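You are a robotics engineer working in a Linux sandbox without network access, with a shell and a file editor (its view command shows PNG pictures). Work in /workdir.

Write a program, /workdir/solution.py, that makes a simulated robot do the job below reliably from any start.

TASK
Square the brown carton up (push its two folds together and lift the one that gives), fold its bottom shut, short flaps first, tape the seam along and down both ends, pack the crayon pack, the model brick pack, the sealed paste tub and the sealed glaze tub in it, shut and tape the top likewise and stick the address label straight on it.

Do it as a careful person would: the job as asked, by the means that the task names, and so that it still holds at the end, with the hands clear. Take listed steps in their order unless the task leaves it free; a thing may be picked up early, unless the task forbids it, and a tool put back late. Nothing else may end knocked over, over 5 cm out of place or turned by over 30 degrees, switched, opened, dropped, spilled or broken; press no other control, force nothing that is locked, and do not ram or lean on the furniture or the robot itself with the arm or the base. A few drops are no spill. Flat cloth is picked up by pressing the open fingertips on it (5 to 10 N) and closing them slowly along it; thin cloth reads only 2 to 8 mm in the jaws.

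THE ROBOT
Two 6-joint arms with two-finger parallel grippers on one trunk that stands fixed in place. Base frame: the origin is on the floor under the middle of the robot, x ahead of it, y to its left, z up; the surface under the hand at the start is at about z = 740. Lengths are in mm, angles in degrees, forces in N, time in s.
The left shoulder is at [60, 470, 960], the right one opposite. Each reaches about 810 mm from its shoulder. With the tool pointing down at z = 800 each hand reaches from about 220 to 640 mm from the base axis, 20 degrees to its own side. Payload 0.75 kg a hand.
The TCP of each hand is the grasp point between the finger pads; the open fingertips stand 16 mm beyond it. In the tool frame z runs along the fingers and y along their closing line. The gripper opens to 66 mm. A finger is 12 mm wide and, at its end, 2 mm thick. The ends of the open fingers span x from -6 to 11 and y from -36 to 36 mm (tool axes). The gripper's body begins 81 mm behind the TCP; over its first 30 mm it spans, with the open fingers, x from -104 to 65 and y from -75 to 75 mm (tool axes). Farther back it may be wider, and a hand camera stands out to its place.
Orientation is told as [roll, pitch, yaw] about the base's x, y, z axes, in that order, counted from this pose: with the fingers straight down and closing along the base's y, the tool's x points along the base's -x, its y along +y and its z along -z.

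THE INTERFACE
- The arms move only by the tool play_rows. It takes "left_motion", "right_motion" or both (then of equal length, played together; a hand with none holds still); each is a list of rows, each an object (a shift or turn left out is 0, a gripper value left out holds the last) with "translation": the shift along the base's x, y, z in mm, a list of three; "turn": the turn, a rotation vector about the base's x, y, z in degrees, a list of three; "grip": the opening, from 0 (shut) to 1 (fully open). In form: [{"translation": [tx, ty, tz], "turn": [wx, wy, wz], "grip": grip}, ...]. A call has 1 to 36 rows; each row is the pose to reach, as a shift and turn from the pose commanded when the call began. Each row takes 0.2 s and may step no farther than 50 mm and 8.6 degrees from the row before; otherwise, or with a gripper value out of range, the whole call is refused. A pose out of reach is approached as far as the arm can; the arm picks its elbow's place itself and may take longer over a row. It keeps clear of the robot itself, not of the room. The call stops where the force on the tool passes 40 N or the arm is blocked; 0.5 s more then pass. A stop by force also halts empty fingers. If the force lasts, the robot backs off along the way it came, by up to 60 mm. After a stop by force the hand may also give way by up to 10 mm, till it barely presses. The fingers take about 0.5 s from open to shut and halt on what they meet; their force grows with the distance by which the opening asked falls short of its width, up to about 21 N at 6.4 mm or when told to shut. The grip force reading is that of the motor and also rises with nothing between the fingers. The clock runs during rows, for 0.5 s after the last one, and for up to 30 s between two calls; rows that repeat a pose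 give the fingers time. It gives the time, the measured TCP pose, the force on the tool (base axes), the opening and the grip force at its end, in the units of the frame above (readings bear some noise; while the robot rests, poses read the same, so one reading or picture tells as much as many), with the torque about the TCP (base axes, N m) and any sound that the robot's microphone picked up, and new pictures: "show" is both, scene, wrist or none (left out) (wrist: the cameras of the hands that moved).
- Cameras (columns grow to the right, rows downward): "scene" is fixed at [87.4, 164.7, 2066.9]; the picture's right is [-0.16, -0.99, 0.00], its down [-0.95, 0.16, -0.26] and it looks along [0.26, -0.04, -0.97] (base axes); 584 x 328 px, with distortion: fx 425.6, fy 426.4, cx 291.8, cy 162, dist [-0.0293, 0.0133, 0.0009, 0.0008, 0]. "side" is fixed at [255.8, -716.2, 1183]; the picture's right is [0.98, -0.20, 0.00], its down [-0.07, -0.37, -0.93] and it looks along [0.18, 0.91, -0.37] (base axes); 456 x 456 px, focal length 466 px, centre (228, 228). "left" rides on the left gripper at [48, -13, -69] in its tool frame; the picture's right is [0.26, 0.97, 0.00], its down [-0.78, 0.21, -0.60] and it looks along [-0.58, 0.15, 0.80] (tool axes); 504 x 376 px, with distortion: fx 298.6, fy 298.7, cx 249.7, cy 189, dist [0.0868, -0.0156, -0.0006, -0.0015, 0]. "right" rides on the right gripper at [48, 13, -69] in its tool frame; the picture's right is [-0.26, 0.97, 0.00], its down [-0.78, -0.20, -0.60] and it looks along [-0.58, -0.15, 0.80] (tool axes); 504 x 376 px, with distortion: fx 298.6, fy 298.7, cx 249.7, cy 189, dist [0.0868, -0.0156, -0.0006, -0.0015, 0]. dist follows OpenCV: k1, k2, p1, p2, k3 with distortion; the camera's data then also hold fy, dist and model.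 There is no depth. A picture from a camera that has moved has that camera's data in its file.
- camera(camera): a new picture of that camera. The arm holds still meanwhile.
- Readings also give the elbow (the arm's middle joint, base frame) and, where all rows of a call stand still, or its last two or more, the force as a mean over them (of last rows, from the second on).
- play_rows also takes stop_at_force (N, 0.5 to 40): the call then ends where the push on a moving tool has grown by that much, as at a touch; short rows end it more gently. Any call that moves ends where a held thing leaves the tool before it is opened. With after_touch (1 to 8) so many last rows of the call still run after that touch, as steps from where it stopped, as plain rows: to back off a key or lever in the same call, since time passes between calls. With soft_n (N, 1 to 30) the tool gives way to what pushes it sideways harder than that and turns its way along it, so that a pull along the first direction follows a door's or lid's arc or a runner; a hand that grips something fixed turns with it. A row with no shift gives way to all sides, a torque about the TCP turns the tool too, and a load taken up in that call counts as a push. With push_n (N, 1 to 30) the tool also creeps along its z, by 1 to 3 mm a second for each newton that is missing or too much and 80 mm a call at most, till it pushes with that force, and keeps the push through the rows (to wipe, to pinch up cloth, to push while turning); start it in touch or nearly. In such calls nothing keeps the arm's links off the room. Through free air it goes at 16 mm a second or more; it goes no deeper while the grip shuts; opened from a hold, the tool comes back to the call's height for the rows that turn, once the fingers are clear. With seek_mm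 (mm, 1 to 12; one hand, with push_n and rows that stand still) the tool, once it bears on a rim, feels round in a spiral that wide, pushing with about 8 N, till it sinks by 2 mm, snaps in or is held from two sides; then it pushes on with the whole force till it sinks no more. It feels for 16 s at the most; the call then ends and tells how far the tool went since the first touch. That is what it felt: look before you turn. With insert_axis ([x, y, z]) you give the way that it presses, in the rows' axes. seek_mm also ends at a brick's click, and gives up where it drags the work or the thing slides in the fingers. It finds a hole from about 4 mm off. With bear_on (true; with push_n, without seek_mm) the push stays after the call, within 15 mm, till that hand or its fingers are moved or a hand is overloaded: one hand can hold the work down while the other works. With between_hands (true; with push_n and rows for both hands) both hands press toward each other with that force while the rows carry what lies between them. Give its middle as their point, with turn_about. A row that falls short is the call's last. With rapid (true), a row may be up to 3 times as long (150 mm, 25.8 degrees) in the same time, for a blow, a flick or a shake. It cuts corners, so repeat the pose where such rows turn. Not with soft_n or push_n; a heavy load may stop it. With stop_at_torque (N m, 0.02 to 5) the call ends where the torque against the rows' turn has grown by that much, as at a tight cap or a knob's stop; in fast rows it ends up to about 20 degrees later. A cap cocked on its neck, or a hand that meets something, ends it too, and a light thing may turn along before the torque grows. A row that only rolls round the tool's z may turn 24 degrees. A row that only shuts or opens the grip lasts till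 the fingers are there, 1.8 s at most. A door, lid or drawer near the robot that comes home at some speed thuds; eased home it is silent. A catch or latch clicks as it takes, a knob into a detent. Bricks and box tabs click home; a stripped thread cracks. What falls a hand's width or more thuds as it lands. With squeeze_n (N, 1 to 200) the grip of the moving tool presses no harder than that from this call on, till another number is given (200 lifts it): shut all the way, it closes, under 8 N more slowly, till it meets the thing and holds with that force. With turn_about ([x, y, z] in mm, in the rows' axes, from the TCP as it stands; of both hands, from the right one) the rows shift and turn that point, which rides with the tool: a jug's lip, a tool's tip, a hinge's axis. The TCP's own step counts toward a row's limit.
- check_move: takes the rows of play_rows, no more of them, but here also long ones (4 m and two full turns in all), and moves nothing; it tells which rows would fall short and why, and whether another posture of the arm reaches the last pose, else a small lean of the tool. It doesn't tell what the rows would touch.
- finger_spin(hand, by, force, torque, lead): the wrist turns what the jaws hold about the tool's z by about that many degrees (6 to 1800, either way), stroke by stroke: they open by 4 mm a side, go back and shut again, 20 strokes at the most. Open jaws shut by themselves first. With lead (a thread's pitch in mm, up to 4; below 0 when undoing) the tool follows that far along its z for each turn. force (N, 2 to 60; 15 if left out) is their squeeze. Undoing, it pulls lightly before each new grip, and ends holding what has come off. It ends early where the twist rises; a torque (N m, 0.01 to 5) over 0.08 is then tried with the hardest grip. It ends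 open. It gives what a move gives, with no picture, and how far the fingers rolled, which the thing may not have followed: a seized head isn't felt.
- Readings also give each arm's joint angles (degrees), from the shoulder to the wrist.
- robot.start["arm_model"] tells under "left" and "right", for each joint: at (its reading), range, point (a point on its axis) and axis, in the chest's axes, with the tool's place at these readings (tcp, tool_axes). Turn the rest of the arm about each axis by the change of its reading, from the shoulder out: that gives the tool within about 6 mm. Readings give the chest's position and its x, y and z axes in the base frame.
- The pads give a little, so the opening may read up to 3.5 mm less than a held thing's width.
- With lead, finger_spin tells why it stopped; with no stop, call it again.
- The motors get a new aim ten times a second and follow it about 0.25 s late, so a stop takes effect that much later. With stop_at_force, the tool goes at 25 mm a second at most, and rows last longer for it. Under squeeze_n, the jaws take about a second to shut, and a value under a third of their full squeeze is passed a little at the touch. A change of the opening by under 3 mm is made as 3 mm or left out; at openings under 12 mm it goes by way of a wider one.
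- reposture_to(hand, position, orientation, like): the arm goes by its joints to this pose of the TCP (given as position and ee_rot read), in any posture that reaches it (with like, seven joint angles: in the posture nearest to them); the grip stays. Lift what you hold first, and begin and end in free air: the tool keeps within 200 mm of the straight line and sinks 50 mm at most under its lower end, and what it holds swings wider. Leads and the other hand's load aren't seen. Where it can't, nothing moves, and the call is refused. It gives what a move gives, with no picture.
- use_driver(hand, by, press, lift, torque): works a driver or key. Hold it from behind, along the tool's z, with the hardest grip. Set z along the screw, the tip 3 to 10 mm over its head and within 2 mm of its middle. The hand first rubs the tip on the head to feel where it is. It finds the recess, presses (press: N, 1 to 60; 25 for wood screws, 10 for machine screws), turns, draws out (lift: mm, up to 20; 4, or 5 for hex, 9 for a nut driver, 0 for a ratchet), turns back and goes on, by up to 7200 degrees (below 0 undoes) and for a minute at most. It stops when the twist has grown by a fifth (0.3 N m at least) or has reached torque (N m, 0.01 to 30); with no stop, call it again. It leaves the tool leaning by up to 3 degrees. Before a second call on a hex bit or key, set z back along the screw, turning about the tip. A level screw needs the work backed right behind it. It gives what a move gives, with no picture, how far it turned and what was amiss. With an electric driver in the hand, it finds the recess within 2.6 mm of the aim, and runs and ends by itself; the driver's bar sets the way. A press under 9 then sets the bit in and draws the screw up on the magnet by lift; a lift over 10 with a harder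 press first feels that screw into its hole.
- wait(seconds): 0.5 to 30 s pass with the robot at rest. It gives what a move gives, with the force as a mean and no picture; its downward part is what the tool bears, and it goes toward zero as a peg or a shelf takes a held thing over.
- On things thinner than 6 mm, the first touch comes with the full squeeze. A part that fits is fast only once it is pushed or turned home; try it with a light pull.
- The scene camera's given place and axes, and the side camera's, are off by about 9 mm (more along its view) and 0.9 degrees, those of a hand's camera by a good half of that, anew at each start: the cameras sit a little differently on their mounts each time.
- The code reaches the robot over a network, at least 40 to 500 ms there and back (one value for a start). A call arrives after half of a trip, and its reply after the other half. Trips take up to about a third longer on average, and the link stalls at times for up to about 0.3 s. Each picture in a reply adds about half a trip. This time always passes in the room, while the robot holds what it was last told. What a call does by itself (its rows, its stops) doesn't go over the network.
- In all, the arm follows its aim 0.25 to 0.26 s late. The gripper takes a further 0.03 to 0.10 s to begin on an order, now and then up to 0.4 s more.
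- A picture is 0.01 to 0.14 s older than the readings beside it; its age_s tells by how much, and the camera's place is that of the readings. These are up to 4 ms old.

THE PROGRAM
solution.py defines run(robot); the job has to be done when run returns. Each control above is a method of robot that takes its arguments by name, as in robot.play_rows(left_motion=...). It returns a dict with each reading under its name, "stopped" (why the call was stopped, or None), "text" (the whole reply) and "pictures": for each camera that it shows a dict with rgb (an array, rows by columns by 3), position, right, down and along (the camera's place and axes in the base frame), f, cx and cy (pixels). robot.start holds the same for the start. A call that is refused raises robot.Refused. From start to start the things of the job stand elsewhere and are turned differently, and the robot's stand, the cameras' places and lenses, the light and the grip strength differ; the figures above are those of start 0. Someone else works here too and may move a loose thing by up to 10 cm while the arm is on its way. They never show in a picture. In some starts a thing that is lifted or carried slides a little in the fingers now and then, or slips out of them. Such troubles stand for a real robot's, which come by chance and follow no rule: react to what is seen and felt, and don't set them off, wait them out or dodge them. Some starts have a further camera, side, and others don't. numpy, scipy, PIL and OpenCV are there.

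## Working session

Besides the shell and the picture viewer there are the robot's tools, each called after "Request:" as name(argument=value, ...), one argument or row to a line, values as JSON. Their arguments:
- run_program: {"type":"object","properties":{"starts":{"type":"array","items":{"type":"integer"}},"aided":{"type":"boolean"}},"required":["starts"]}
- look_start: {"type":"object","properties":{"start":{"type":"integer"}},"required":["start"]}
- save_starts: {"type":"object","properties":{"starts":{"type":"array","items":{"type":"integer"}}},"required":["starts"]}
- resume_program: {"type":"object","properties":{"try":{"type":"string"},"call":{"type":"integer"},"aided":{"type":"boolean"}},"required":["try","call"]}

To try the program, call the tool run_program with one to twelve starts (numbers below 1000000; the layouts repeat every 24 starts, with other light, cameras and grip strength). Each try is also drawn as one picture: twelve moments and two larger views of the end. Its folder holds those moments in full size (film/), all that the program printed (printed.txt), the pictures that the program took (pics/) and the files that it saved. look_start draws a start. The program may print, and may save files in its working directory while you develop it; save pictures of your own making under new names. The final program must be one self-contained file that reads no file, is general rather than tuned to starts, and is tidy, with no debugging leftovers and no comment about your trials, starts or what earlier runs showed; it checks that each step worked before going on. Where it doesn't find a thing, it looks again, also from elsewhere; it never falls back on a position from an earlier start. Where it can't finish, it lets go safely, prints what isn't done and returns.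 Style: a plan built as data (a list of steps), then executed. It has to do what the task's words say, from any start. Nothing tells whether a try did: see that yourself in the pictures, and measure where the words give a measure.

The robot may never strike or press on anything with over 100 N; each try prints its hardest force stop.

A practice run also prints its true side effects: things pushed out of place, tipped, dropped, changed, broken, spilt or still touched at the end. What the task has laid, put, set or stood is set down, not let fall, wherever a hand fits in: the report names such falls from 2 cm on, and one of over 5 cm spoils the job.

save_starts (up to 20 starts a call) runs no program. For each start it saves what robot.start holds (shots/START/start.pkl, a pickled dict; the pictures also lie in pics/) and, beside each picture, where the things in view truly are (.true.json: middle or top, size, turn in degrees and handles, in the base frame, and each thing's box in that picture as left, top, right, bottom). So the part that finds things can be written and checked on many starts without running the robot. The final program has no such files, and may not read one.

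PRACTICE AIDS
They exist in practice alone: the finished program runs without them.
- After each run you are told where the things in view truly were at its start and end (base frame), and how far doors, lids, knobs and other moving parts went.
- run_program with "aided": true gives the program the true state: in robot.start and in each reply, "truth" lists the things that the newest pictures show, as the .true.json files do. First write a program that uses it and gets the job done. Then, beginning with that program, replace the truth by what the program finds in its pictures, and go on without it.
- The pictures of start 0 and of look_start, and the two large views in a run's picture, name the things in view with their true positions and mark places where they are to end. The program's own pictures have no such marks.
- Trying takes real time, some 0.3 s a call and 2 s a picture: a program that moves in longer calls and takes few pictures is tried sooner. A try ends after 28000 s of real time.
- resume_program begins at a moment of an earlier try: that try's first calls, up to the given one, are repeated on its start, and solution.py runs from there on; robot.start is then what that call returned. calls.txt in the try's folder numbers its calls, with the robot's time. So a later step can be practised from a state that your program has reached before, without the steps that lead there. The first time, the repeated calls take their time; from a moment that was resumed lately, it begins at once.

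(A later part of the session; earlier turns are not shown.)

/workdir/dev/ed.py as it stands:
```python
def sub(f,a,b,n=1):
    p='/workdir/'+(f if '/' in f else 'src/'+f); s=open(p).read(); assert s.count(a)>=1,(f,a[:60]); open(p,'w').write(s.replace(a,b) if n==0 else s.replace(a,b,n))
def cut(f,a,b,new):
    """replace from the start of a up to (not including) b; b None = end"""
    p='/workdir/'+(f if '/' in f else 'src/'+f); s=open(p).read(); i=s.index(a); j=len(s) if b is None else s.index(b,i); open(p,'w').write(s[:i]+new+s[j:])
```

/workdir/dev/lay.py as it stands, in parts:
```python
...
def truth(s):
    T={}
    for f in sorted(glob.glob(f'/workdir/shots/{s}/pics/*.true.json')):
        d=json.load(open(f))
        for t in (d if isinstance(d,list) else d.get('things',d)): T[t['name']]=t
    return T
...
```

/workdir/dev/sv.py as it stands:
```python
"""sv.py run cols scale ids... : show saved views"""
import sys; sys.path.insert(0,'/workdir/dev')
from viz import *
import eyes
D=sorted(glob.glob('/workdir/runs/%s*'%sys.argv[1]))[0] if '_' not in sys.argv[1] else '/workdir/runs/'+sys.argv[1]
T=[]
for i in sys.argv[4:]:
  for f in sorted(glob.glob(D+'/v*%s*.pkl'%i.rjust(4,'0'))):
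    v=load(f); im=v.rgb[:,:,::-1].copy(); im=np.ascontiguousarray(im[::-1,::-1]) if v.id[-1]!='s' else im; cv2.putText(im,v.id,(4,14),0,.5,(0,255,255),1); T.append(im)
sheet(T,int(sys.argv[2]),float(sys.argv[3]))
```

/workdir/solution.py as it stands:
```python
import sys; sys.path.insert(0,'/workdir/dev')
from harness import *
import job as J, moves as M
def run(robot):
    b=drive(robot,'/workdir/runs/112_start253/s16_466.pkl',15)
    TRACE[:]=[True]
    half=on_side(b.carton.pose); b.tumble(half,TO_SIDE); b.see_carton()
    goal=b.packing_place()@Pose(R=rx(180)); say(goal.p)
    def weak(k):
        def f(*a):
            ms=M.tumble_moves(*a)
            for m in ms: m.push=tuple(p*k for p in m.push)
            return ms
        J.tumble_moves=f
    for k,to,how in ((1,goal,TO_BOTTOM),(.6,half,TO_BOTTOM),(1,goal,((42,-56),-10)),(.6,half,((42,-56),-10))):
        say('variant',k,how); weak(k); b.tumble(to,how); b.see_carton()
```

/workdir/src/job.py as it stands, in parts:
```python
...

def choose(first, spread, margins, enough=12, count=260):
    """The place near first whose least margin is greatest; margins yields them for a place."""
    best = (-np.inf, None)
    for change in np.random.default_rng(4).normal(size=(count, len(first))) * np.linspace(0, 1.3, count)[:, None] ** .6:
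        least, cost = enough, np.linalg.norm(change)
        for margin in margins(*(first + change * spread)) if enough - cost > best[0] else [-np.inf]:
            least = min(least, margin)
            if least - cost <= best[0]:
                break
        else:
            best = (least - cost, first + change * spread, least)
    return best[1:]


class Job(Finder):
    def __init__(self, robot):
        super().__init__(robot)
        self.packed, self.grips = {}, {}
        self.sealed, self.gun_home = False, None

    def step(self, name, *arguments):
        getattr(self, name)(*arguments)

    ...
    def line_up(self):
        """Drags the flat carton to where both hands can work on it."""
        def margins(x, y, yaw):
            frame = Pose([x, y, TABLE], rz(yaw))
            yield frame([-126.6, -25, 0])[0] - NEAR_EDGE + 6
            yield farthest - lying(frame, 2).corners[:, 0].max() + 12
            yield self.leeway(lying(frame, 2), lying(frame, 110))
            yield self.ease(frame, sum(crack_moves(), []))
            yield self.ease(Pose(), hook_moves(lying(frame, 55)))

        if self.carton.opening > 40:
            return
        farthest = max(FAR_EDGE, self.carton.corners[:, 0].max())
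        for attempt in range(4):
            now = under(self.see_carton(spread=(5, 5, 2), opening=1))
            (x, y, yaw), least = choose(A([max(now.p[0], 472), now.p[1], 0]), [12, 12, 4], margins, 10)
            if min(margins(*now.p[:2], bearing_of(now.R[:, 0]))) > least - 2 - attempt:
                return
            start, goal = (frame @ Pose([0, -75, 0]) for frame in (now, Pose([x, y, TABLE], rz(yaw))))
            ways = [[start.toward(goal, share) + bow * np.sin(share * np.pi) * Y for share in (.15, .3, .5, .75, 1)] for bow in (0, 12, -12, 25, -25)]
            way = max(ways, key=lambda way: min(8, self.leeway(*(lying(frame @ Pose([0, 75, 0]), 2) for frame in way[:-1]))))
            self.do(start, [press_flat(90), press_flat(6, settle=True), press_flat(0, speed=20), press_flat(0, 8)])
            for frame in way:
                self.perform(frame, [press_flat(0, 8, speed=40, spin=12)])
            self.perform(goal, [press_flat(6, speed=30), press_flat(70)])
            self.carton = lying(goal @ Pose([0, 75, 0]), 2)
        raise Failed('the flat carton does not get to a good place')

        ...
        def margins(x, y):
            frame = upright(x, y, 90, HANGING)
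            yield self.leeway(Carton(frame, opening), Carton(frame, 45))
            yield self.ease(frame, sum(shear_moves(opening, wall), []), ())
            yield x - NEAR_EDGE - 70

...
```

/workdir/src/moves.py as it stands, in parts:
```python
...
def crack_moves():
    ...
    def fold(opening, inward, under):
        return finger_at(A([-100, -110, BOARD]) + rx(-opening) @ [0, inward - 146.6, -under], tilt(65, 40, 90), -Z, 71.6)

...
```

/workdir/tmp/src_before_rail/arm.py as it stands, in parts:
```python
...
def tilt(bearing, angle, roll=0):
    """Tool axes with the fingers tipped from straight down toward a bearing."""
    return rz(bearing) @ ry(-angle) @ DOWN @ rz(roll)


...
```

```bash
cd /workdir; python3 - <<'E'
import sys; sys.path.insert(0,'/workdir/dev')
import lay
for s in range(24):
    T=lay.truth(s)
    print(s,[(n,t.get('centre'),t.get('yaw'),t.get('handles')) for n,t in T.items() if 'gun' in n or 'tape' in n or 'dispens' in n])
E
for d in runs/*; do f=$(ls $d/s02_*.pkl $d/s03_*.pkl 2>/dev/null | head -1); [ -n "$f" ] && echo $f; done | tail -40
```

```text
0 []
1 []
2 []
3 []
4 []
5 []
6 []
7 []
8 []
9 []
10 []
11 []
12 []
13 []
14 []
15 []
16 []
17 []
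18 []
19 []
20 []
21 []
22 []
23 []
runs/072_start22/s02_80.pkl
runs/088_start100/s02_80.pkl
runs/088_start101/s02_82.pkl
runs/088_start106/s02_81.pkl
runs/088_start112/s02_80.pkl
runs/090_start100/s02_80.pkl
runs/090_start101/s02_82.pkl
runs/090_start106/s02_81.pkl
runs/094_start101/s02_82.pkl
runs/094_start106/s02_81.pkl
runs/094_start125/s02_84.pkl
runs/096_start101/s02_82.pkl
runs/096_start106/s02_81.pkl
runs/096_start112/s02_80.pkl
runs/102_start103/s02_80.pkl
runs/102_start106/s02_81.pkl
runs/102_start112/s02_80.pkl
runs/107_start221/s02_80.pkl
runs/107_start222/s02_79.pkl
runs/107_start224/s02_84.pkl
runs/107_start225/s02_80.pkl
runs/108_start217/s02_81.pkl
runs/108_start218/s02_80.pkl
runs/108_start219/s02_83.pkl
runs/108_start226/s02_82.pkl
runs/110_start229/s02_83.pkl
runs/110_start231/s02_83.pkl
runs/110_start233/s02_84.pkl
runs/110_start234/s02_103.pkl
runs/112_start253/s02_83.pkl
runs/112_start256/s02_87.pkl
runs/112_start257/s02_101.pkl
runs/112_start258/s02_80.pkl
```

```bash
cd /workdir; cat dev/ed.py; cat dev/sol.sh; cat dev/harness.py
```

```text
def sub(f,a,b,n=1):
    p='/workdir/'+(f if '/' in f else 'src/'+f); s=open(p).read(); assert s.count(a)>=1,(f,a[:60]); open(p,'w').write(s.replace(a,b) if n==0 else s.replace(a,b,n))
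def cut(f,a,b,new):
    """replace from the start of a up to (not including) b; b None = end"""
    p='/workdir/'+(f if '/' in f else 'src/'+f); s=open(p).read(); i=s.index(a); j=len(s) if b is None else s.index(b,i); open(p,'w').write(s[:i]+new+s[j:])
#!/bin/bash
# sol.sh last [state-run next]
cd /workdir; ST=None
if [ -n "$2" ]; then F=$(ls runs/$2/s$(printf %02d $3)_*.pkl | tail -1); ST="'/workdir/$F'"; echo $F; fi
cat > solution.py <<EE
import sys; sys.path.insert(0,'/workdir/dev')
from harness import *
def run(robot): drive(robot,$ST,$1,[$4],'$5'.split(),${P:-6})
EE
"""logging wrapper for production classes"""
import resource,sys,os,pickle,time,traceback; sys.path[:0]=['/workdir/src','/workdir/dev']
import viz; from viz import *
from plan import *
LOG=open('log.txt','a',buffering=1)
TRACE=[None]
def fmt(w):
    if isinstance(w,(float,np.floating)): return '%.2f'%w if abs(w)<10 else '%.1f'%w
    return str(w)
def say(*w): print(re.sub(r'np.float64\(([^)]*)\)',r'\1',' '.join(map(fmt,w))),file=LOG)
class Counted:
    def __init__(s,robot,n=0): s.robot,s.n,s.start,s.Refused=robot,n,robot.start,robot.Refused
    def __getattr__(s,k):
        f=getattr(s.robot,k)
        def g(*a,**kw):
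            try: r=f(*a,**kw)
            except s.Refused as e: say('    REFUSED',k,e); raise
            s.n+=1
            if r.get('stopped'): say('    STOP',s.n,r['stopped'][:150])
            for l in r['text'].splitlines():
                if l.startswith('heard') and not TRACE[0]: say('    ',s.n,l[:80])
                elif not re.match('left_|right_|time|chest|truth|heard|stopped|(left|right) joints allow|force stops|stops so far|picture|taken',l) and l.strip(): say('    TEXT',s.n,l[:150])
            return r
        return g
def like(t,c):
    """truth carton t, named like c"""
    best=None
    for k in(t,t.turned_over()):
        sw={'front':'back','back':'front','left':'right','right':'left'}
        for m in(k,Carton(k.pose@Pose(R=rz(180)),k.opening,{(sw[w],e):a for (w,e),a in k.flaps.items()})):
            d=m.pose.apart(c.pose)[1]
            if best is None or d<best[0]: best=(d,m)
    return best[1]
class Dev(Job):
    def __init__(s,robot):
        s.tr={}; s.now={}; s.shots=0; s.G=None; s.tc=None; s.recent={}; super().__init__(Counted(robot))
    def play(s,tracks,*a,**k):
        g={m:m.goal for m in tracks}; super().play(tracks,*a,**k)
        for m in tracks:
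            if m.pose.apart(m.target)[0]>14: say('    OFF',s.robot.n,m.name,(m.pose.p-m.target.p).round(),m.goal.round())
        with open('track.txt','a') as f:
            for m in tracks: print(s.robot.n,int(m.side),int(bool(m.holds)),*np.r_[m.goal,m.q-m.goal,m.drift,m.trim,m.sag(m.goal,m.force),m.goal-g[m],m.force].round(3),file=f)
    def note(s,*w): say('   ',*w)
    def read(s,r):
        super().read(r)
    def picture(s,c):
        r=s.robot.camera(camera=c); s.read(r) if 'left_position' in r else 0
        s.now={t['name']:t for t in r.get('truth') or []}
        for k,n in NAMES.items():
            if n in s.now and n in s.tr and k not in [a.holds for a in s.arms] and k not in s.grips and np.linalg.norm(A(s.now[n]['centre'])-s.tr[n]['centre'])>8: say('    MOVED',s.robot.n,k,s.tr[n]['centre'],s.now[n]['centre'],s.now[n]['yaw']-s.tr[n]['yaw'])
        s.tr.update(s.now); s.recent.update(s.now); s.shots+=1; return r['pictures'][c]
    def keep(s,v,c):
        v.id='%04d%s'%(s.robot.n,c[0]); v.truth=s.now
        pickle.dump(dict(rgb=cv2.imencode('.png',v.rgb)[1],hidden=np.packbits(v.hidden),pose=v.pose,f=v.f,centre=v.centre,truth=s.now,carton=s.carton,G=s.G,places=s.places,grip=dict(s.grips),L=(s.L.pose,s.L.gap),R=(s.R.pose,s.R.gap)),open('v%s.pkl'%v.id,'wb')); return v
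    def view(s,arm): return s.keep(super().view(arm),arm.name)
    def overview(s): return s.keep(super().overview(),'scene')
    def true(s,c):
        t=true_carton(s.recent,s.tc)
        if t is None or s.G is None: return None
        s.tc=t; return like(t.at(s.G@t.pose),c)
    def camera_error(s,v,sp):
        e=super().camera_error(v,sp); say('    camera',e.p,turn_of(e.R)); return e
    def calibrate(s):
        super().calibrate(); t=s.tr.get('brown carton')
        if t: t=lying(Pose([*t['centre'][:2],TABLE],rz(wrap(t['yaw']+90,180))),2); s.G=s.carton.pose@t.pose.inv(); say('    gauge',offset_of(s.carton.pose,t.pose))
        for a in s.arms: say('   ',a.name,a.error,a.mount.p)
    def carton_views(s,aside):
        s.recent={}; s.views=super().carton_views(aside); return s.views
    def judge(s,c,fit):
        t=s.true(c); ok=super().judge(c,fit); T=lambda k:A([k.flaps[w,'top'] for w in WALLS]).round()
        say('    carton',s.views[0].id,c.pose.p.round(),'%.0f'%bearing_of(c.pose.R[:,0]),'open %.0f'%c.opening,T(c),'share %.2f/%d'%(fit.share,fit.found),'' if ok else 'BAD',*(['err',offset_of(c.pose,t.pose),'%.0f'%(c.opening-t.opening),T(t)] if t else []))
        return ok
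    def thing(s,tag,n,P):
        t=s.tr.get(NAMES[n]); e=offset_of(P,s.G@true_pose(n,t))[[0,1,3,2]] if t and s.G else ''
        if t and s.G: e[3]=wrap(e[3],THINGS[n].period)
        say('   ',tag,n,s.robot.n,P.p.round(),'err',e); return P
    def find(s,n): return s.thing('find',n,super().find(n))
    def confirm(s,n,arm): return s.thing('confirm',n,super().confirm(n,arm))
    def label_slip(s,v):
        P,f=super().label_slip(v); say('    slip',v.id,f.x,'%.2f/%d'%(f.share,f.found)); return P,f
    def see_in_carton(s,n):
        P=super().see_in_carton(n); t=s.tr.get(NAMES[n]); say('    in carton',s.robot.n,P and P.p.round(),*([s.carton.pose.inv()(s.G(t['centre'])).round(),t.get('tilt')] if t and s.G else [])); return P
    def check_hold(s,a,w):
        if a.holds in ITEMS:
            s.view(a); t=s.now.get(NAMES[a.holds]); H=a.pose@s.grips[a.holds].inv()
            say('    hold',s.robot.n,a.gap,*([H.inv()(s.G(t['centre'])).round(),t.get('tilt')] if t and s.G else []))
        super().check_hold(a,w)
    def step(s,name,*args):
        k=next((i for i in range(FIRST[s.stage],len(STEPS)) if STEPS[i]==(name,*args) and i>=s.next),None) if name not in('recover','clear_hands') else None
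        if name=='recover': s.next=FIRST[s.stage]; s.skip=0
        if k is not None and k<s.skip: s.next=k+1; return
        if k is not None and k>s.last: raise KeyboardInterrupt
        u=resource.getrusage(0); say(k,name,*args,'@%d'%s.robot.n,'%dMB %ds'%(u.ru_maxrss/1024,u.ru_utime+u.ru_stime)); TRACE[:]=[k in s.trace,*s.cams]
        try: super().step(name,*args)
        except Exception as e:
            say('FAILED @%d'%s.robot.n,repr(e)[:200],*['%s:%d'%(f.name,f.lineno) for f in traceback.extract_tb(e.__traceback__)[2:]]); s.overview()
            s.fails+=1
            if s.fails>s.patience: raise KeyboardInterrupt
            raise
        if k is not None:
            s.next=k+1; r,s.robot,s.views,s.reply=s.robot,s.robot.n,None,None; pickle.dump(s,open('s%02d_%d.pkl'%(s.next,r.n),'wb')); s.robot=r
    def gun_grip(s,guess):
        g,f=super().gun_grip(guess); t=s.tr.get('red tape gun'); P=s.R.pose@g.inv()
        say('    grip',s.robot.n,'pitch %.1f'%turn_of(g.R@(DOWN@rz(180)).T)[1],'roll %.1f'%turn_of(g.R@(DOWN@rz(180)).T)[0],g.p-GUN_GRIP.p,'share %.2f/%d'%(f.share,f.found),*(['err',(P([-141.5,50.5,0])-s.G(t['centre']))@s.carton.pose.R,(P([-235.5,33.5,0])-s.G(t['handles'][0]))@s.carton.pose.R] if t and s.G else [])); return g,f
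    def perform(s,frame,moves):
        if not TRACE[0]: return super().perform(frame,moves)
        for m in moves:
            super().perform(frame,[m]); snd=s.sounds; s.recent={}; v=s.overview() if TRACE[0]!='side' else None
            for c in TRACE[1:]:
                if c=='side': cv2.imwrite('side%04d.png'%s.robot.n,s.picture('side')['rgb'][:,:,::-1])
                else: s.view(s.L if c=='left' else s.R)
            t=s.true(s.carton); F=s.carton.pose; s.sounds=snd
            hands=['%s%s%s g%.0f'%(a.name[0],str(F.inv()(a.target([2.8,0,16])).round()).replace('.',''),str(((a.pose([2.8,0,16])-a.target([2.8,0,16]))@F.R).round()).replace('.',''),a.gap) for k,a in enumerate(s.arms) if m.poses[k]]
            g=s.recent.get('red tape gun')
            if g and t and s.R.holds:
                T=(s.G.inv()@t.pose).inv(); c,h=T(g['centre']),T(g['handles'][0]); d=c-h; le=np.degrees(np.arctan2(-d[0],-d[2]))-10.25; st=np.degrees(np.arcsin(d[1]/95.5))
                Rg=ry(le)@np.column_stack([-Z,-X,Y]); ro=c+Rg@[141.5,-50.5,0]+[0,d[1]*1.4,-TOP]; W=F.inv()@s.R.target@s.grips['tape gun'].inv(); M=F.inv()@s.R.pose@s.grips['tape gun'].inv(); lean=lambda P:np.degrees(np.arctan2(-P.R[0,0],-P.R[2,0]))
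                hands=['want',(W.p-TOP*Z).round(),'%.0f'%lean(W),'read',(M.p-TOP*Z).round(),'%.0f'%lean(M),'true',ro.round(),'%.0f st%.0f g%.1f'%(le,st,s.R.gap),snd[6:]]
            say('     .',s.robot.n,*hands,*(['c',F.inv()(t.pose.p).round(),turn_of(F.R.T@t.pose.R).round(),'%.0f'%t.opening,A([t.flaps[w,'top'] for w in WALLS]).round()] if t else []))
STEPS=[st for g in PLAN for st in g.steps]
FIRST=list(np.cumsum([0]+[len(g.steps) for g in PLAN]))
import plan as _plan
_ach=_plan.achieve
def achieve(job,stage):
    job.stage=next(i for i,g in enumerate(PLAN) if g is stage); job.next=FIRST[job.stage]; return _ach(job,stage)
_plan.achieve=achieve
def drive(robot,state=None,last=99,trace=(),cams=(),patience=6):
    if state:
        b=pickle.load(open(state,'rb')); n=b.robot; b.robot=Counted(robot,n); b.read(robot.start); [b.know(k,P) for k,P in list(b.places.items()) if k in b.things]; b.room={**ROOM,'leaflet':b.room['leaflet']}; d=Dev(robot); b.__dict__={**d.__dict__,**b.__dict__}; [setattr(a,'__dict__',{**e.__dict__,**a.__dict__}) for a,e in zip(b.arms,d.arms)]
    else: b=Dev(robot); b.next=b.stage=0
    b.stage=max(i for i,f in enumerate(FIRST) if f<=b.next)
    b.skip,b.next,b.last,b.trace,b.cams,b.fails,b.patience=b.next,FIRST[b.stage],last,trace,cams,0,patience
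    try: carry_out(b,PLAN[b.stage:])
    except KeyboardInterrupt: pass
    return b
```

```bash
cd /workdir; cat src/arm.py
```

```text
import re
from collections import namedtuple
from functools import lru_cache

import cv2
import numpy as np
from scipy.optimize import least_squares
from scipy.spatial.transform import Rotation

A = np.array
X, Y, Z = np.eye(3)
DOWN = np.diag([-1.0, 1.0, -1.0])
TABLE = 740.0


def unit(v):
    v = np.asarray(v, float)
    return v / np.linalg.norm(v)


def rx(a):
    c, s = np.cos(np.radians(a)), np.sin(np.radians(a))
    return A([[1.0, 0, 0], [0, c, -s], [0, s, c]])


def ry(a):
    c, s = np.cos(np.radians(a)), np.sin(np.radians(a))
    return A([[c, 0, s], [0, 1.0, 0], [-s, 0, c]])


def rz(a):
    c, s = np.cos(np.radians(a)), np.sin(np.radians(a))
    return A([[c, -s, 0], [s, c, 0], [0, 0, 1.0]])


def turn(w):
    return cv2.Rodrigues(np.radians(np.asarray(w, float)))[0]


def turn_of(R):
    return np.degrees(Rotation.from_matrix(R).as_rotvec())


def wrap(a, period=360.0):
    return (a + period / 2) % period - period / 2


class Pose:
    """A place (mm) and three axes (the columns of R)."""

    def __init__(self, p=(0, 0, 0), R=None):
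        self.p = np.asarray(p, float)
        self.R = np.eye(3) if R is None else R

    def __matmul__(self, other):
        return Pose(self.p + self.R @ other.p, self.R @ other.R)

    def __call__(self, points):
        return self.p + np.asarray(points, float) @ self.R.T

    def __add__(self, shift):
        return Pose(self.p + np.asarray(shift, float), self.R)

    def inv(self):
        return Pose(-self.R.T @ self.p, self.R.T)

    def toward(self, other, share):
        return Pose(self.p + (other.p - self.p) * share, turn(turn_of(other.R @ self.R.T) * share) @ self.R)

    def apart(self, other):
        return np.linalg.norm(other.p - self.p), np.linalg.norm(turn_of(other.R @ self.R.T))


def axes(z, y):
    """Tool axes with the fingers along z and the closing line as near to y as may be."""
    z = unit(z)
    y = unit(np.asarray(y, float) - z * (z @ y))
    return np.column_stack([np.cross(y, z), y, z])


def tilt(bearing, angle, roll=0):
    """Tool axes with the fingers tipped from straight down toward a bearing."""
    return rz(bearing) @ ry(-angle) @ DOWN @ rz(roll)


def tip_at(place, R, x=2.8, y=0.0):
    """The pose that brings a point at the fingers' ends to this place."""
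    return Pose(A(place, float) - R @ A([x, y, 16]), R)


def bearing_of(v):
    return np.degrees(np.arctan2(v[1], v[0]))


class Failed(Exception):
    pass


class Unreachable(Failed):
    pass


class Stopped(Failed):
    pass


LIMITS = A([[-175, 175], [-104, 70], [8, 178], [-175, 175], [-105, 126], [-175, 175]], float)
UPPER, FORE, HAND = np.hypot(60, 300), 300.0, 199.7
GIVE = A([.69, .16, .15, .7, .5, 6.0])
FRICTION, LOAD_FRICTION = A([.1, .2, .33, .22, .22, 0]), A([0, .6, 0, 0, 0, 0])


class Arm:
    def __init__(self, name):
        self.name = name
        self.side = 1.0 if name == 'right' else -1.0
        self.shoulder = A([60, -470 * self.side, 960.0])
        self.error = np.zeros(11)
        along = unit([-.5765, -.152 * self.side, .8028])
        self.mount = Pose([48.1, 12.8 * self.side, -69.7], axes(along, np.cross(along, [-.2556 * self.side, .9668, 0])))
        self.q = self.goal = self.aim = None
        self.trim, self.lead, self.drift = np.zeros((3, 6))
        self.gap = 66.0
        self.force = np.zeros(3)
        self.take(None)

    def take(self, name, carried=(), load=None, point=(2.8, 0, 16)):
        """What the hand holds: its balls, its mass and the middle of that, and the point that it presses with (tool axes)."""
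        self.holds, self.carried, self.load, self.point = name, A(carried, float).reshape(-1, 4), load, A(point, float)

    def chain(self, q):
        g = self.side
        upper = rz(g * q[0]) @ ry(q[1])
        fore = upper @ ry(q[2])
        elbow = self.shoulder + upper @ A([60, 0, 300.0])
        wrist = elbow + fore[:, 2] * FORE
        rolled = fore @ rz(g * q[3])
        R = rolled @ ry(q[4]) @ rz(g * q[5])
        joints = [g * Z, upper[:, 1], upper[:, 1], g * fore[:, 2], rolled[:, 1], g * R[:, 2]]
        return Pose(wrist + R[:, 2] * HAND, R), elbow, wrist, joints

    def solve(self, pose, near):
        w = pose.p - pose.R[:, 2] * HAND - self.shoulder
        d = np.linalg.norm(w)
        if not 60 < d < UPPER + FORE - .01:
            raise Unreachable(self.name)
        swing = np.degrees(np.arctan2(w[1], w[0]))
        lean = np.degrees(np.arctan2(np.hypot(w[0], w[1]), w[2]))
        lift = lean - np.degrees(np.arccos((UPPER ** 2 + d * d - FORE ** 2) / (2 * UPPER * d)) + np.arctan2(60, 300))
        fore = lean + np.degrees(np.arccos((FORE ** 2 + d * d - UPPER ** 2) / (2 * FORE * d)))
        M = (rz(swing) @ ry(fore)).T @ pose.R
        bend = np.degrees(np.arccos(np.clip(M[2, 2], -1, 1)))
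        roll, spin = np.degrees(np.arctan2([M[1, 2], M[2, 1]], [M[0, 2], -M[2, 0]])) * self.side
        both = [A([swing * self.side, lift, fore - lift, wrap(roll + k), s * bend, wrap(spin + k)])
                for s, k in ((1, 0), (-1, 180))]
        return min(both, key=lambda q: np.abs(q - near)[3:].sum())

    def base(self, error):
        R = turn([error[9], error[10], 0])
        return Pose(self.shoulder - R @ self.shoulder + error[6:9], R)

    def fk(self, q, error=None):
        error = self.error if error is None else error
        return self.base(error) @ self.chain(q + error[:6])[0]

    def ik(self, pose, near=None):
        near = A([0, 0, 0, 0, 60.0, 0]) if near is None else near
        return self.solve(self.base(self.error).inv() @ pose, near + self.error[:6]) - self.error[:6]

    def sag(self, q, force=np.zeros(3)):
        """How far the joints give under the arm's weight, its load and a force that it exerts."""
        tool, elbow, wrist, joints = self.chain(q)
        loads = [(-7.8 * Z, self.shoulder * .35 + elbow * .65, 1), (-7.4 * Z, elbow * .45 + wrist * .55, 2),
                 (-6.9 * Z, tool([-15, 0, -130]), 5), (-force, tool(self.point), 5)]
        if self.load:
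            loads.append((-9.81 * self.load[0] * Z, tool(self.load[1]), 5))
        pivots = A([self.shoulder, self.shoulder, elbow, wrist, wrist, wrist])
        torque = sum((np.cross(at - pivots, f) * joints).sum(1) * (np.arange(6) <= last) for f, at, last in loads)
        return GIVE * torque / 1000

    def motor_aim(self, q, force, drift=0.0):
        """What to command so that the joints get to q, drifting that way (-1 to 1) against their friction."""
        sag = self.sag(q, force)
        return self.chain(q - sag + (FRICTION + LOAD_FRICTION * np.abs(sag)) * drift + self.trim + self.lead)[0]

    def make_up(self, firm):
        """The shoulder's swing gives way most to a load; a firm arm is aimed off by what it misses."""
        most = .9 * abs(self.sag(self.goal, self.force)[0]) * firm
        self.lead[0] = np.clip(self.lead[0] + self.goal[0] - self.q[0], -most, most)

    @property
    def pose(self):
        return self.fk(self.q)

    @property
    def target(self):
        return self.fk(self.goal)


def room(q):
    return np.minimum(q - LIMITS[:, 0], LIMITS[:, 1] - q).min()


class Rig:
    def __init__(self, robot):
        self.robot = robot
        self.L, self.R = Arm('left'), Arm('right')
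        self.arms = (self.L, self.R)
        self.stopped, self.sounds = None, ''
        self.read(robot.start)
        for arm in self.arms:
            arm.goal = arm.q
            arm.aim = arm.chain(arm.q - arm.sag(arm.q))[0]

    def read(self, reply):
        self.reply = reply
        for arm in self.arms:
            q = np.delete(A(reply[arm.name + '_joint angles'], float), 2)
            R = Rotation.from_euler('xyz', reply[arm.name + '_ee_rot'], degrees=True).as_matrix() @ DOWN
            try:
                fine = arm.solve(Pose(reply[arm.name + '_position'], R), q)
            except Unreachable:
                fine = q
            arm.q = fine if np.abs(fine - q).max() < .4 else q
            arm.gap = reply[arm.name + '_finger_gap']

    def sync(self, arm, q, force=None):
        """Command a pose outright, so that the shifts which follow start from a known one."""
        force = arm.force if force is None else force
        aim = arm.motor_aim(q, force) if np.abs(q - arm.q).max() < 12 else None
        arm.goal = q if aim else arm.q
        aim = aim or arm.motor_aim(arm.q, force)
        angles = Rotation.from_matrix(aim.R @ DOWN).as_euler('xyz', degrees=True)
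        try:
            self.read(self.robot.reposture_to(hand=arm.name, position=aim.p.tolist(), orientation=angles.tolist(), like=np.insert(arm.goal, 2, 0).tolist()))
        except self.robot.Refused:
            if not self.stopped:
                return
        arm.aim = aim

    def rows_for(self, tracks, hold, forces):
        """Each arm's joint angles, force and motor aim, from where it is on, in steps that the robot accepts."""
        count, rows = max(len(t) for t in tracks.values()), {}
        for arm, track in tracks.items():
            track = list(track) + [track[-1]] * (count + hold - len(track))
            given = np.vstack([arm.force, forces.get(arm, arm.force)])
            at = np.arange(1, len(track) + 1) / count
            rows[arm], drift = [(arm.goal, arm.force, arm.aim)], np.zeros(6)
            for q, force in zip(track, np.column_stack([np.interp(at, (0, 1), f) for f in given.T])):
                drift = np.clip(drift + (q - rows[arm][-1][0]) / .06, -1, 1)
                rows[arm].append((q, force, arm.motor_aim(q, force, drift)))
            arm.drift = np.where(drift == 0, arm.drift, drift)
        for i in range(count + hold, 0, -1):
            parts = int(max(max(A(r[i - 1][2].apart(r[i][2])) / [44, 7.8]) for r in rows.values())) + 1
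            for r in rows.values():
                (q0, _, aim0), (q, force, aim) = r[i - 1:i + 1]
                r[i:i] = [(q0 + (q - q0) * k / parts, force, aim0.toward(aim, k / parts)) for k in range(1, parts)]
        return rows

    def send(self, aims, grips=()):
        call = {}
        for arm, poses in aims.items():
            grip = {'grip': float(np.clip(grips[arm] / 66, 0, 1))} if arm in grips else {}
            call[arm.name + '_motion'] = [dict(translation=(aim.p - arm.aim.p).tolist(), turn=turn_of(aim.R @ arm.aim.R.T).tolist(), **grip) for aim in poses]
        self.read(self.robot.play_rows(**call))
        for arm, poses in aims.items():
            arm.aim = poses[-1]
        self.stopped = self.reply['stopped']
        self.sounds += ''.join(line for line in self.reply['text'].splitlines() if line.startswith('heard'))

    def take_up_friction(self, arm, track):
        """A loaded, stretched arm's friction would read as a blow if it all came within one call."""
        steps = np.diff([arm.goal] + list(track), axis=0)
        if arm.load and arm.goal[2] < 80 and (steps * steps[0] >= 0)[:, 1:3].all() and steps.any():
            self.send({arm: [arm.motor_aim(arm.goal, arm.force, .9 * np.clip(steps.sum(0) / .06, -1, 1))]})

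    def play(self, tracks, grips=(), hold=0, forces=None, persist=4):
        """tracks: each arm's joint angles, row by row; forces: what each is to exert by the end."""
        self.sounds = ''
        for arm, track in tracks.items():
            self.take_up_friction(arm, track)
        rows = self.rows_for(tracks, hold, forces or {})
        done, count = 1, len(rows[arm])
        while done < count:
            end = min(count, done + 34)
            for arm in rows:
                end = next((i for i in range(done + 1, end) if arm.aim.apart(rows[arm][i][2])[1] > 165), end)
            aims = {}
            for arm in rows:
                arm.goal, arm.force, last = rows[arm][end - 1]
                aims[arm] = [row[2] for row in rows[arm][done:end]] + [last, arm.motor_aim(arm.goal, arm.force)]
            self.send(aims, grips)
            if not self.stopped:
                done = end
            elif persist and self.false_alarm(rows):
                row = re.search(r'in row (\d+)', self.stopped)
                done = min(done + int(row[1]) - 1 if row else end, end - 1)
                for arm in rows:
                    arm.goal, arm.force, _ = rows[arm][done - 1]
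                self.resume()
                persist -= 1
            else:
                for arm in self.arms if 'measured one' in self.stopped else rows:
                    arm.force, arm.trim, arm.lead = np.zeros(3), np.zeros(6), np.zeros(6)
                    self.sync(arm, arm.q)
                raise Stopped(self.stopped)

    def resume(self):
        """A stop drops both arms' commands; this takes them up again, the one that presses less first and without its force."""
        for _ in range(3):
            for arm in sorted(self.arms, key=lambda arm: -arm.force[2]):
                self.sync(arm, arm.goal, arm.force * (arm.force[2] < -5))
            if not self.reply['stopped']:
                break

    def false_alarm(self, arms):
        """A flap that slides along the fingers counts as a thing lost, and a stretched arm's friction reads as a great force."""
        if 'left the tool' in self.stopped:
            return not any(arm.holds and arm.gap < 1 for arm in arms)
        return 'force on the tool' in self.stopped and any(arm.name in self.stopped and arm.q[2] < 85 for arm in arms)

    def tracks(self, paths, speed, spin):
        paths = {arm: list(p) if isinstance(p, (list, tuple)) else [p] for arm, p in paths.items()}
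        legs = max(len(p) for p in paths.values())
        paths = {arm: [arm.target] + p + [p[-1]] * (legs - len(p)) for arm, p in paths.items()}
        tracks = {arm: [arm.goal] for arm in paths}
        for i in range(legs):
            n = max(max(d / speed, a / spin) for d, a in (p[i].apart(p[i + 1]) for p in paths.values()))
            n = max(1, int(np.ceil(n * 5)))
            for arm, p in paths.items():
                for k in range(1, n + 1):
                    q = arm.ik(p[i].toward(p[i + 1], k / n), tracks[arm][-1])
                    if room(q) < 0 or np.abs(q - tracks[arm][-1]).max() > 40:
                        raise Unreachable(f'{arm.name} {q.round()}')
                    tracks[arm].append(q)
        return {arm: t[1:] for arm, t in tracks.items()}

    def move(self, paths, speed=100, spin=25, **options):
        self.play(self.tracks(paths, speed, spin), **options)

    def swing(self, goals, **options):
        """Straight in joint space."""
        n = 1
        for arm, q in goals.items():
            arm.trim = np.zeros(6)
            poses = [arm.fk(arm.goal + (q - arm.goal) * u) for u in np.linspace(0, 1, 11)]
            n = max(n, max(max(d / 30, a / 6) for d, a in (a.apart(b) for a, b in zip(poses, poses[1:]))) * 10)
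        n = int(np.ceil(n))
        self.play({arm: [arm.goal + (q - arm.goal) * k / n for k in range(1, n + 1)] for arm, q in goals.items()}, **options)

    def settle(self, *arms, tries=2, within=1.0):
        """Backs each joint off a little and comes up again from the same side, aiming off by what it missed."""
        for _ in range(tries):
            off = [arm for arm in arms if any(A(arm.pose.apart(arm.target)) > [within, .5])]
            if not off:
                break
            for arm in off:
                arm.trim = np.clip(arm.trim + arm.goal - arm.q, -2, 2)
            self.play({arm: [arm.goal - .2 * np.where(arm.drift < 0, -1, 1)] * 2 + [arm.goal] for arm in off}, hold=1)

    def grip(self, gaps, hold=3, **options):
        self.play({arm: [arm.goal] for arm in gaps}, grips=gaps, hold=hold, **options)
```

```bash
cd /workdir; cp -r src tmp/src_ctx_start; python3 - <<'E'
import sys; sys.path.insert(0,'dev')
from ed import *
cut('job.py','def choose(','class Job(','''def choose(first, spread, margins, enough=12, count=260):
    """The place near first whose least margin is greatest, and that margin; margins yields them for a place."""
    worth, best = -np.inf, (first, -np.inf)
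    for k, step in enumerate(np.random.default_rng(4).normal(size=(count, len(first))) * np.linspace(0, 1.3, count)[:, None] ** .6):
        place = best[0] + step * spread / 2 if k % 2 else first + step * spread
        least, cost = enough, np.linalg.norm((place - first) / spread)
        for margin in margins(*place) if enough - cost > worth else [-np.inf]:
            least = min(least, margin)
            if least - cost <= worth:
                break
        else:
            worth, best = least - cost, (place, least)
    return best


''')
sub('job.py',"[12, 12, 4], margins, 10)","[12, 18, 4], margins, 10)")
sub('job.py',"> least - 2 - attempt:\n                return\n            start","> max(least - 2 - attempt, min(3, least - 1 - attempt / 2)):\n                return\n            start")
sub('moves.py',"tilt(65, 40, 90), -Z, 71.6)","tilt(65, 30, 90), -Z, 71.6)")
E
P=1 dev/sol.sh 3 112_start258 2 3; cat runs/112_start258/log.txt | sed -n 1,40p | cut -c1-200
```

```text
runs/112_start258/s02_80.pkl
0 calibrate @0 99MB 0s
    calibration misfits [0.8 0.4 0.3 0.7 0.6 0.6 0.6 0.5 0.4 0.5 0.5 0.4 0.2 0.4 0.3 0.5 0.3 0.5]
    camera [ 1.2  2.3 18.3] [-0.5  0.3  0.6]
    gauge [ 0.8  1.3 -0.1 -0.   0.   0. ]
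    left [ 0.5  0.6 -0.2 -1.5 -1.1  0.2 -2.3 -0.6 -0.8  0.  -0.5] [ 51.5 -14.  -77.1]
    right [-0.5  0.   0.1  1.5  0.1  2.   2.3  0.7 -0.   0.1 -0. ] [ 38.1  15.4 -68.7]
1 survey @72 213MB 11s
    find tape gun 80 [ 567. -480.  769.] err [3.4 1.9 0.  0.7]
2 line_up @80 213MB 15s
    carton 0083l [432. -96. 746.] 80 open 2 [0. 0. 0. 0.] share 0.96/570  err [ 0.3 -0.   0.3 -0.5 -0.1 -0.1] -0 [ 0. -0.  0.  0.]
    carton 0109l [ 478. -123.  746.] 89 open 2 [0. 0. 0. 0.] share 0.96/565  err [ 0.5 -0.2  0.3 -0.6 -0.1 -0. ] -0 [ 0. -0.  0.  0.]
3 open_up @114 213MB 24s
    OFF 121 right [ 5.  8. 14.] [ 13.  21. 138. 101.  31. -60.]
    STOP 122 stopped in row 5 (right hand): the force on the tool passed its limit at 44 N (the readings are from after the stop); the commanded pose is now the me
FAILED @124 Stopped('stopped in row 5 (right hand): the force on the tool passed its limit at 44 N (the readings are from after the stop); the commanded pose is now the measured one') open_up:156 do:8
None recover @125 213MB 24s
    carton 0137l [ 477. -123.  746.] 89 open 2 [0. 0. 0. 0.] share 0.96/569  err [ 0.2 -0.2  0.3 -0.5 -0.1 -0. ] -0 [ 0. -0.  0.  0.]
2 line_up @142 213MB 24s
    carton 0145l [ 477. -123.  746.] 89 open 2 [0. 0. 0. 0.] share 0.97/570  err [ 0.1  0.3  0.3 -0.4 -0.1 -0. ] -0 [ 0. -0.  0.  0.]
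3 open_up @149 213MB 28s
    OFF 156 right [ 5.  7. 14.] [ 13.  21. 138. 101.  31. -60.]
    STOP 157 stopped in row 3 (right hand): the force on the tool passed its limit at 40 N (the readings are from after the stop); the commanded pose is now the me
FAILED @159 Stopped('stopped in row 3 (right hand): the force on the tool passed its limit at 40 N (the readings are from after the stop); the commanded pose is now the measured one') open_up:156 do:8
None recover @160 213MB 28s
    carton 0172l [ 477. -123.  746.] 89 open 2 [0. 0. 0. 0.] share 0.96/574  err [ 0.3  0.2  0.3 -0.6 -0.1 -0. ] -0 [ 0. -0.  0.  0.]
2 line_up @177 213MB 29s
    carton 0180l [ 477. -124.  746.] 89 open 2 [0. 0. 0. 0.] share 0.95/568  err [ 0.3 -0.4  0.3 -0.5 -0.1 -0. ] -0 [ 0. -0.  0.  0.]
3 open_up @184 213MB 32s
    OFF 191 right [ 5.  6. 14.] [ 12.  21. 138. 101.  31. -60.]
    STOP 192 stopped in row 3 (right hand): the force on the tool passed its limit at 43 N (the readings are from after the stop); the commanded pose is now the me
FAILED @194 Stopped('stopped in row 3 (right hand): the force on the tool passed its limit at 43 N (the readings are from after the stop); the commanded pose is now the measured one') open_up:156 do:8
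```

```bash
cd /workdir; P=1 dev/sol.sh 3 112_start258 2 3
```

```text
runs/112_start258/s02_80.pkl
```

Request:
resume_program(
  try="112_start258",
  call=80,
  aided=true,
)

```text
start 258: the program ran to its end; ended at 310 s after 108 calls; force stops 0; side effects: none; picture: runs/114_start258/film.png
truly, at the start (base frame, mm): brown carton middle [444.0, -24.0, 742.0], turned -100.0 degrees; crayon pack middle [382.0, 264.0, 758.0], turned 67.0 degrees; brown carton inside top [400.0, -16.0, 818.0], turned -100.0 degrees; model brick pack middle [334.0, 382.0, 765.0], turned 67.0 degrees; sealed paste tub middle [291.0, 281.0, 768.0], turned 67.0 degrees; sealed glaze tub middle [424.0, 363.0, 767.0], turned 67.0 degrees; address label middle [529.0, 230.0, 815.0], turned -94.0 degrees; brown carton left bottom flap middle [367.0, 26.0, 748.0], turned to 0.0 degrees (shut 90.0, open 0.0); brown carton front bottom flap middle [357.0, -8.0, 742.0], turned to 0.0 degrees (shut 90.0, open 0.0); brown carton back bottom flap middle [330.0, -156.0, 751.0], turned to 0.0 degrees (shut 90.0, open 0.0); brown carton left wall middle [450.0, 11.0, 748.0], turned to 2.0 degrees (shut 90.0, open 0.0); brown carton right bottom flap middle [327.0, -191.0, 744.0], turned to -0.0 degrees (shut 90.0, open 0.0); order parts board middle [356.0, 318.0, 744.0], turned 67.0 degrees; brown carton back wall middle [417.0, -171.0, 751.0], turned to 178.0 degrees (shut 90.0, open 0.0); brown carton right wall middle [411.0, -206.0, 744.0], turned to 2.0 degrees (shut 90.0, open 0.0); brown carton left top flap middle [534.0, -4.0, 748.0], turned to 0.0 degrees (shut 90.0, open 0.0)
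truly, at the end (base frame, mm): brown carton middle [460.0, 16.0, 742.0], turned -98.0 degrees; crayon pack middle [382.0, 264.0, 758.0], turned 67.0 degrees; brown carton inside top [416.0, 22.0, 819.0], turned -98.0 degrees; model brick pack middle [334.0, 382.0, 765.0], turned 67.0 degrees; sealed paste tub middle [291.0, 281.0, 768.0], turned 67.0 degrees; sealed glaze tub middle [424.0, 363.0, 767.0], turned 67.0 degrees; address label middle [529.0, 230.0, 815.0], turned -94.0 degrees; brown carton back bottom flap middle [359.0, -67.0, 862.0], turned to -1.3 degrees (shut 90.0, open 0.0); brown carton back wall middle [447.0, -79.0, 861.0], turned to 129.9 degrees (shut 90.0, open 0.0); brown carton left bottom flap middle [385.0, 91.0, 803.0], turned to 0.3 degrees (shut 90.0, open 0.0); brown carton right bottom flap middle [354.0, -129.0, 801.0], turned to 1.0 degrees (shut 90.0, open 0.0); brown carton left wall middle [469.0, 79.0, 803.0], turned to 50.1 degrees (shut 90.0, open 0.0); brown carton right wall middle [438.0, -142.0, 800.0], turned to 50.1 degrees (shut 90.0, open 0.0); brown carton back top flap middle [535.0, -91.0, 861.0], turned to 0.0 degrees (shut 90.0, open 0.0); brown carton left top flap middle [553.0, 68.0, 803.0], turned to -0.6 degrees (shut 90.0, open 0.0); brown carton right top flap middle [522.0, -153.0, 800.0], turned to 1.3 degrees (shut 90.0, open 0.0)
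truly, parts that move: brown carton left bottom flap turns from 90 (shut) to 0 (open) degrees: 0 at the start, 0 to 0.3 on the way, 0.3 at the end; brown carton front bottom flap turns from 90 (shut) to 0 (open) degrees: 0 at the start, -8.8 to 1 on the way, -0.5 at the end; brown carton back bottom flap turns from 90 (shut) to 0 (open) degrees: 0 at the start, -6.1 to 1.1 on the way, -1.3 at the end; brown carton left wall turns from 90 (shut) to 0 (open) degrees: 2 at the start, 2 to 105.1 on the way, 50.1 at the end; brown carton right bottom flap turns from 90 (shut) to 0 (open) degrees: -0 at the start, -0.1 to 6.5 on the way, 1 at the end; brown carton back wall turns from 90 (shut) to 0 (open) degrees: 178 at the start, 74.9 to 178 on the way, 129.9 at the end; brown carton right wall turns from 90 (shut) to 0 (open) degrees: 2 at the start, 2 to 105.1 on the way, 50.1 at the end; brown carton left top flap turns from 90 (shut) to 0 (open) degrees: 0 at the start, -0.6 to 0 on the way, -0.6 at the end
```

```bash
cd /workdir; cat runs/114_start258/log.txt | cut -c1-200
```

```text
2 line_up @80 100MB 0s
    carton 0083l [432. -96. 746.] 80 open 2 [0. 0. 0. 0.] share 0.96/573  err [ 0.6 -0.1  0.2 -0.3 -0.1 -0.1] -0 [ 0. -0.  0.  0.]
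    carton 0109l [479. -81. 746.] 91 open 2 [0. 0. 0. 0.] share 0.96/569  err [ 0.1 -0.2  0.2 -0.4 -0.1 -0. ] -0 [ 0. -0.  0. -0.]
3 open_up @114 172MB 8s
     . 121 l[  50   16 -132][ 0 -1 -1] g0 r[-166   33  -87][-0  1 -0] g66 c [ 0.  0. -0.] [ 0. -0.  0.] 2 [ 0. -0.  0. -0.]
     . 125 l[  50    1 -132][-0 -0  1] g0 r[-163   20  -87][0 0 2] g66 c [ 0.  0. -0.] [ 0. -0.  0.] 2 [ 0. -0.  0. -0.]
     . 127 r[-164   14  -87][2 2 2] g66 c [ 0.  0. -0.] [ 0. -0.  0.] 2 [ 0. -0.  0. -0.]
     . 129 l[  50    0 -121][ 0 -2 -1] g0 c [ 0.  0. -0.] [ 0. -0.  0.] 2 [ 0. -0.  0. -0.]
     . 131 l[  50   -2 -121][ 0 -1 -1] g0 c [-0.  0. -0.] [ 0. -0.  0.] 2 [ 0. -0.  0. -0.]
     . 133 r[-142   13  -87][-13  -1   5] g66 c [2. 0. 2.] [0. 0. 0.] 2 [ 0. -0.  0. -0.]
    OFF 134 right [  8. -14.  -3.] [ 27.  23. 126.  69.  19. -17.]
     . 135 r[-139   22  -87][-15  -3   8] g66 c [4. 4. 3.] [-0.  1.  0.] 5 [ 0. -0.  0. -0.]
    OFF 136 right [  7. -14.  -3.] [ 28.  21. 126.  63.  20. -10.]
     . 137 r[-137   35  -87][-14  -3   7] g66 c [ 5. 11.  3.] [-0.  1. -0.] 10 [ 0. -0.  0. -0.]
    OFF 138 right [  8. -14.  -2.] [ 28.  18. 125.  55.  22.  -1.]
     . 139 r[-133   53  -87][-14  -2   8] g66 c [ 7. 20.  3.] [ 0.  1. -0.] 17 [ 0. -0.  0. -0.]
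    OFF 140 right [  8. -12.  -2.] [ 30.  15. 124.  47.  24.   9.]
     . 141 r[-125   75  -87][-13  -2   8] g66 c [12. 32.  3.] [-0.  1.  0.] 27 [ 0. -0.  0. -0.]
    crack (27, 233, 252) (27, 238, 266)
     . 145 l[  50   -2 -113][-0 -1 -3] g0 c [15. 32.  3.] [-0.  0.  0.] 27 [ 0. -0.  0. -0.]
     . 147 l[  50   -2 -113][-0 -2 -3] g0 c [15. 32.  3.] [-0.  0.  0.] 27 [ 0. -0.  0. -0.]
     . 149 r[-107   93  -87][-7 -1  4] g66 c [23. 44.  3.] [0. 0. 0.] 37 [ 0. -0.  0. -0.]
     . 151 r[-92 109 -87][-5 -1  3] g66 c [30. 52.  3.] [-0. -0. -0.] 46 [ 0. -0.  0. -0.]
     . 153 r[-75 122 -87][-3 -0  2] g66 c [39. 59.  3.] [ 0. -0. -0.] 55 [ 0. -0.  0. -0.]
     . 155 r[-55 133 -87][-1 -2  2] g66 c [50. 66.  3.] [ 0. -0. -0.] 65 [ 0. -0.  0. -0.]
     . 157 r[-34 139 -87][-3 -1  1] g66 c [61. 70.  3.] [-0. -0.  0.] 74 [ 0. -0.  0. -0.]
     . 159 r[-12 142 -87][-3 -1  2] g66 c [74. 72.  3.] [-0. -0. -0.] 84 [ 0. -0.  0. -0.]
     . 161 r[ 10 141 -87][-2 -0  1] g66 c [88. 72.  3.] [ 0. -0. -0.] 94 [ 0. -0.  0. -0.]
     . 163 r[ 32 136 -87][-0  0  1] g66 c [102.  70.   3.] [ 0. -0.  0.] 105 [ 0. -0.  0. -0.]
     . 165 r[ 32 136 -87][0 1 1] g66 c [102.  70.   3.] [ 0. -0.  0.] 105 [ 0. -0.  0. -0.]
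     . 167 r[ -1 142 -87][ 4  1 -0] g66 c [86. 73.  3.] [ 0. -0.  0.] 93 [ 0. -0.  0. -0.]
     . 169 r[-34 139 -87][3 1 1] g66 c [67. 71.  3.] [ 0.  0. -0.] 78 [ 0. -0.  0. -0.]
     . 171 r[-65 128 -87][ 4  0 -0] g66 c [50. 65.  3.] [ 0. -0.  0.] 64 [ 0. -0.  0. -0.]
     . 173 r[-92 109 -87][ 3  1 -1] g66 c [36. 57.  3.] [ 0. -0.  0.] 52 [ 0. -0.  0. -0.]
     . 175 r[-114   84  -87][ 4  1 -1] g66 c [27. 48.  2.] [ 0. -0.  0.] 42 [ 0. -0.  0. -0.]
     . 177 l[  50    3 -113][ 1 -2 -2] g0 r[-148   96  -87][3 0 0] g66 c [28. 50.  5.] [1. 0. 0.] 42 [ 0. -0.  0. -0.]
     . 179 l[  50   16 -155][-0 -1  1] g0 r[-160  149 -102][ 2  1 -0] g66 c [ 28.  56. -32.] [4. 0. 0.] 42 [ 0. -0.  0. -0.]
    carton 0184l [455. -30. 801.] 82 open 50 [0. 0. 0. 0.] share 0.78/451  err [ 0.2 -0.6  0.3 -0.9 -0.2 -0.1] -0 [-1.  1.  0. -0.]
```

```bash
cd /workdir; for d in runs/10[2-9]* runs/11*; do [ -f $d/log.txt ] && grep -B1 -A4 "^3 open_up" $d/log.txt | grep "carton" | awk -v d=$d '{printf "%s ", ($0)}' | sed 's/share[^c]*/ /g; s/\[[-0-9. ]*\] *  */& /g' | cut -c1-170 | sed "s|^|$(basename $d) |"; done; cat runs/114_start258/calls.txt | sed -n 172,182p | cut -c1-200
```

```text
102_start103     carton 0134l [482. -78. 746.]  90 open 2 [0. 0. 0. 0.]   
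102_start106     carton 0110l [507. -82. 746.]  88 open 2 [0. 0. 0. 0.]   
102_start112     carton 0136l [483. -36. 746.]  92 open 2 [0. 0. 0. 0.]   
107_start221     carton 0136l [479. -86. 746.]  88 open 2 [0. 0. 0. 0.]   carton 0182l [484. -59. 798.]  89 open 47 [0. 0. 0. 0.]   carton 0209l [417. -66. 908.]  90 open 118 [0. 0. 0
107_start222     carton 0108l [487. -95. 746.]  89 open 2 [0. 0. 0. 0.]   carton 0154l [491. -67. 798.]  89 open 47 [0. 0. 0. 0.]   
107_start224     carton 0140l [ 485. -101.  746.]  89 open 2 [0. 0. 0. 0.]   carton 0184l [489. -72. 798.]  90 open 47 [0. 0. 0. 0.]   carton 0206l [411. -78. 908.]  90 open 113 [0. 0
107_start225     carton 0136l [510. -82. 745.]  93 open 1 [0. 0. 0. 0.]   carton 0173l [510. -81. 745.]  93 open 1 [0. 0. 0. 0.]   
108_start217     carton 0137l [ 483. -103.  746.]  91 open 2 [0. 0. 0. 0.]   carton 0185l [486. -75. 798.]  91 open 47 [0. 0. 0. 0.]   carton 0207l [412. -72. 904.]  90 open 115 [0. 0
108_start218     carton 0109l [ 492. -127.  746.]  92 open 2 [0. 0. 0. 0.]   carton 0156l [470. -78. 800.]  80 open 50 [0. 0. 0. 0.]   
108_start219     carton 0086l [ 503. -109.  745.]  94 open 2 [0. 0. 0. 0.]   carton 0132l [503. -81. 798.]  95 open 47 [0. 0. 0. 0.]   
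108_start226     carton 0111l [509. -79. 745.]  89 open 2 [0. 0. 0. 0.]   carton 0158l [514. -53. 798.]  89 open 47 [0. 0. 0. 0.]   
110_start229     carton 0139l [ 481. -106.  746.]  90 open 2 [0. 0. 0. 0.]   carton 0187l [485. -79. 799.]  91 open 47 [0. 0. 0. 0.]   carton 0208l [417. -59. 906.]  90 open 120 [0. 0
110_start231     carton 0139l [ 482. -110.  746.]  90 open 2 [0. 0. 0. 0.]   carton 0185l [464. -63. 801.]  79 open 50 [0. 0. 0. 0.]   carton 0208l [422. -62. 908.]  90 open 125 [0. 0
110_start233     carton 0139l [481. -83. 746.]  91 open 2 [0. 0. 0. 0.]   carton 0184l [484. -57. 798.]  91 open 47 [0. 0. 0. 0.]   
110_start234     carton 0132l [476. -98. 746.]  90 open 2 [0. 0. 0. 0.]   carton 0161l [476. -98. 746.]  90 open 2 [0. 0. 0. 0.]   carton 0194l [ 483. -122.  746.]  89 open 2 [0. 0. 0
112_start253     carton 0139l [ 480. -103.  746.]  91 open 2 [0. 0. 0. 0.]   carton 0186l [463. -53. 801.]  78 open 50 [0. 0. 0. 0.]   
112_start256     carton 0116l [478. -41. 746.]  91 open 2 [0. 0. 0. 0.]   carton 0161l [462.  11. 801.]  81 open 51 [0. 0. 0. 0.]   
112_start257     carton 0157l [479. -81. 746.]  90 open 2 [0. 0. 0. 0.]   carton 0204l [456. -29. 801.]  81 open 51 [0. 0. 0. 0.]   carton 0229l [424. -73. 905.]  91 open 123 [0. 0. 0
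112_start258     carton 0109l [ 478. -123.  746.]  89 open 2 [0. 0. 0. 0.]   carton 0145l [ 477. -123.  746.]  89 open 2 [0. 0. 0. 0.]   carton 0180l [ 477. -124.  746.]  89 open 2 [0
114_start258     carton 0109l [479. -81. 746.]  91 open 2 [0. 0. 0. 0.]   
172 288.3 s play_rows
173 288.4 s camera
174 290.0 s play_rows
175 290.1 s camera
176 292.0 s play_rows
177 292.1 s camera
178 294.2 s play_rows
179 294.3 s camera
180 298.6 s play_rows
181 301.0 s play_rows
182 303.8 s play_rows
```

```bash
cd /workdir; python3 dev/sv.py 114_start258 2 1.5 173 175 177 179
```

```text
(no output)
```

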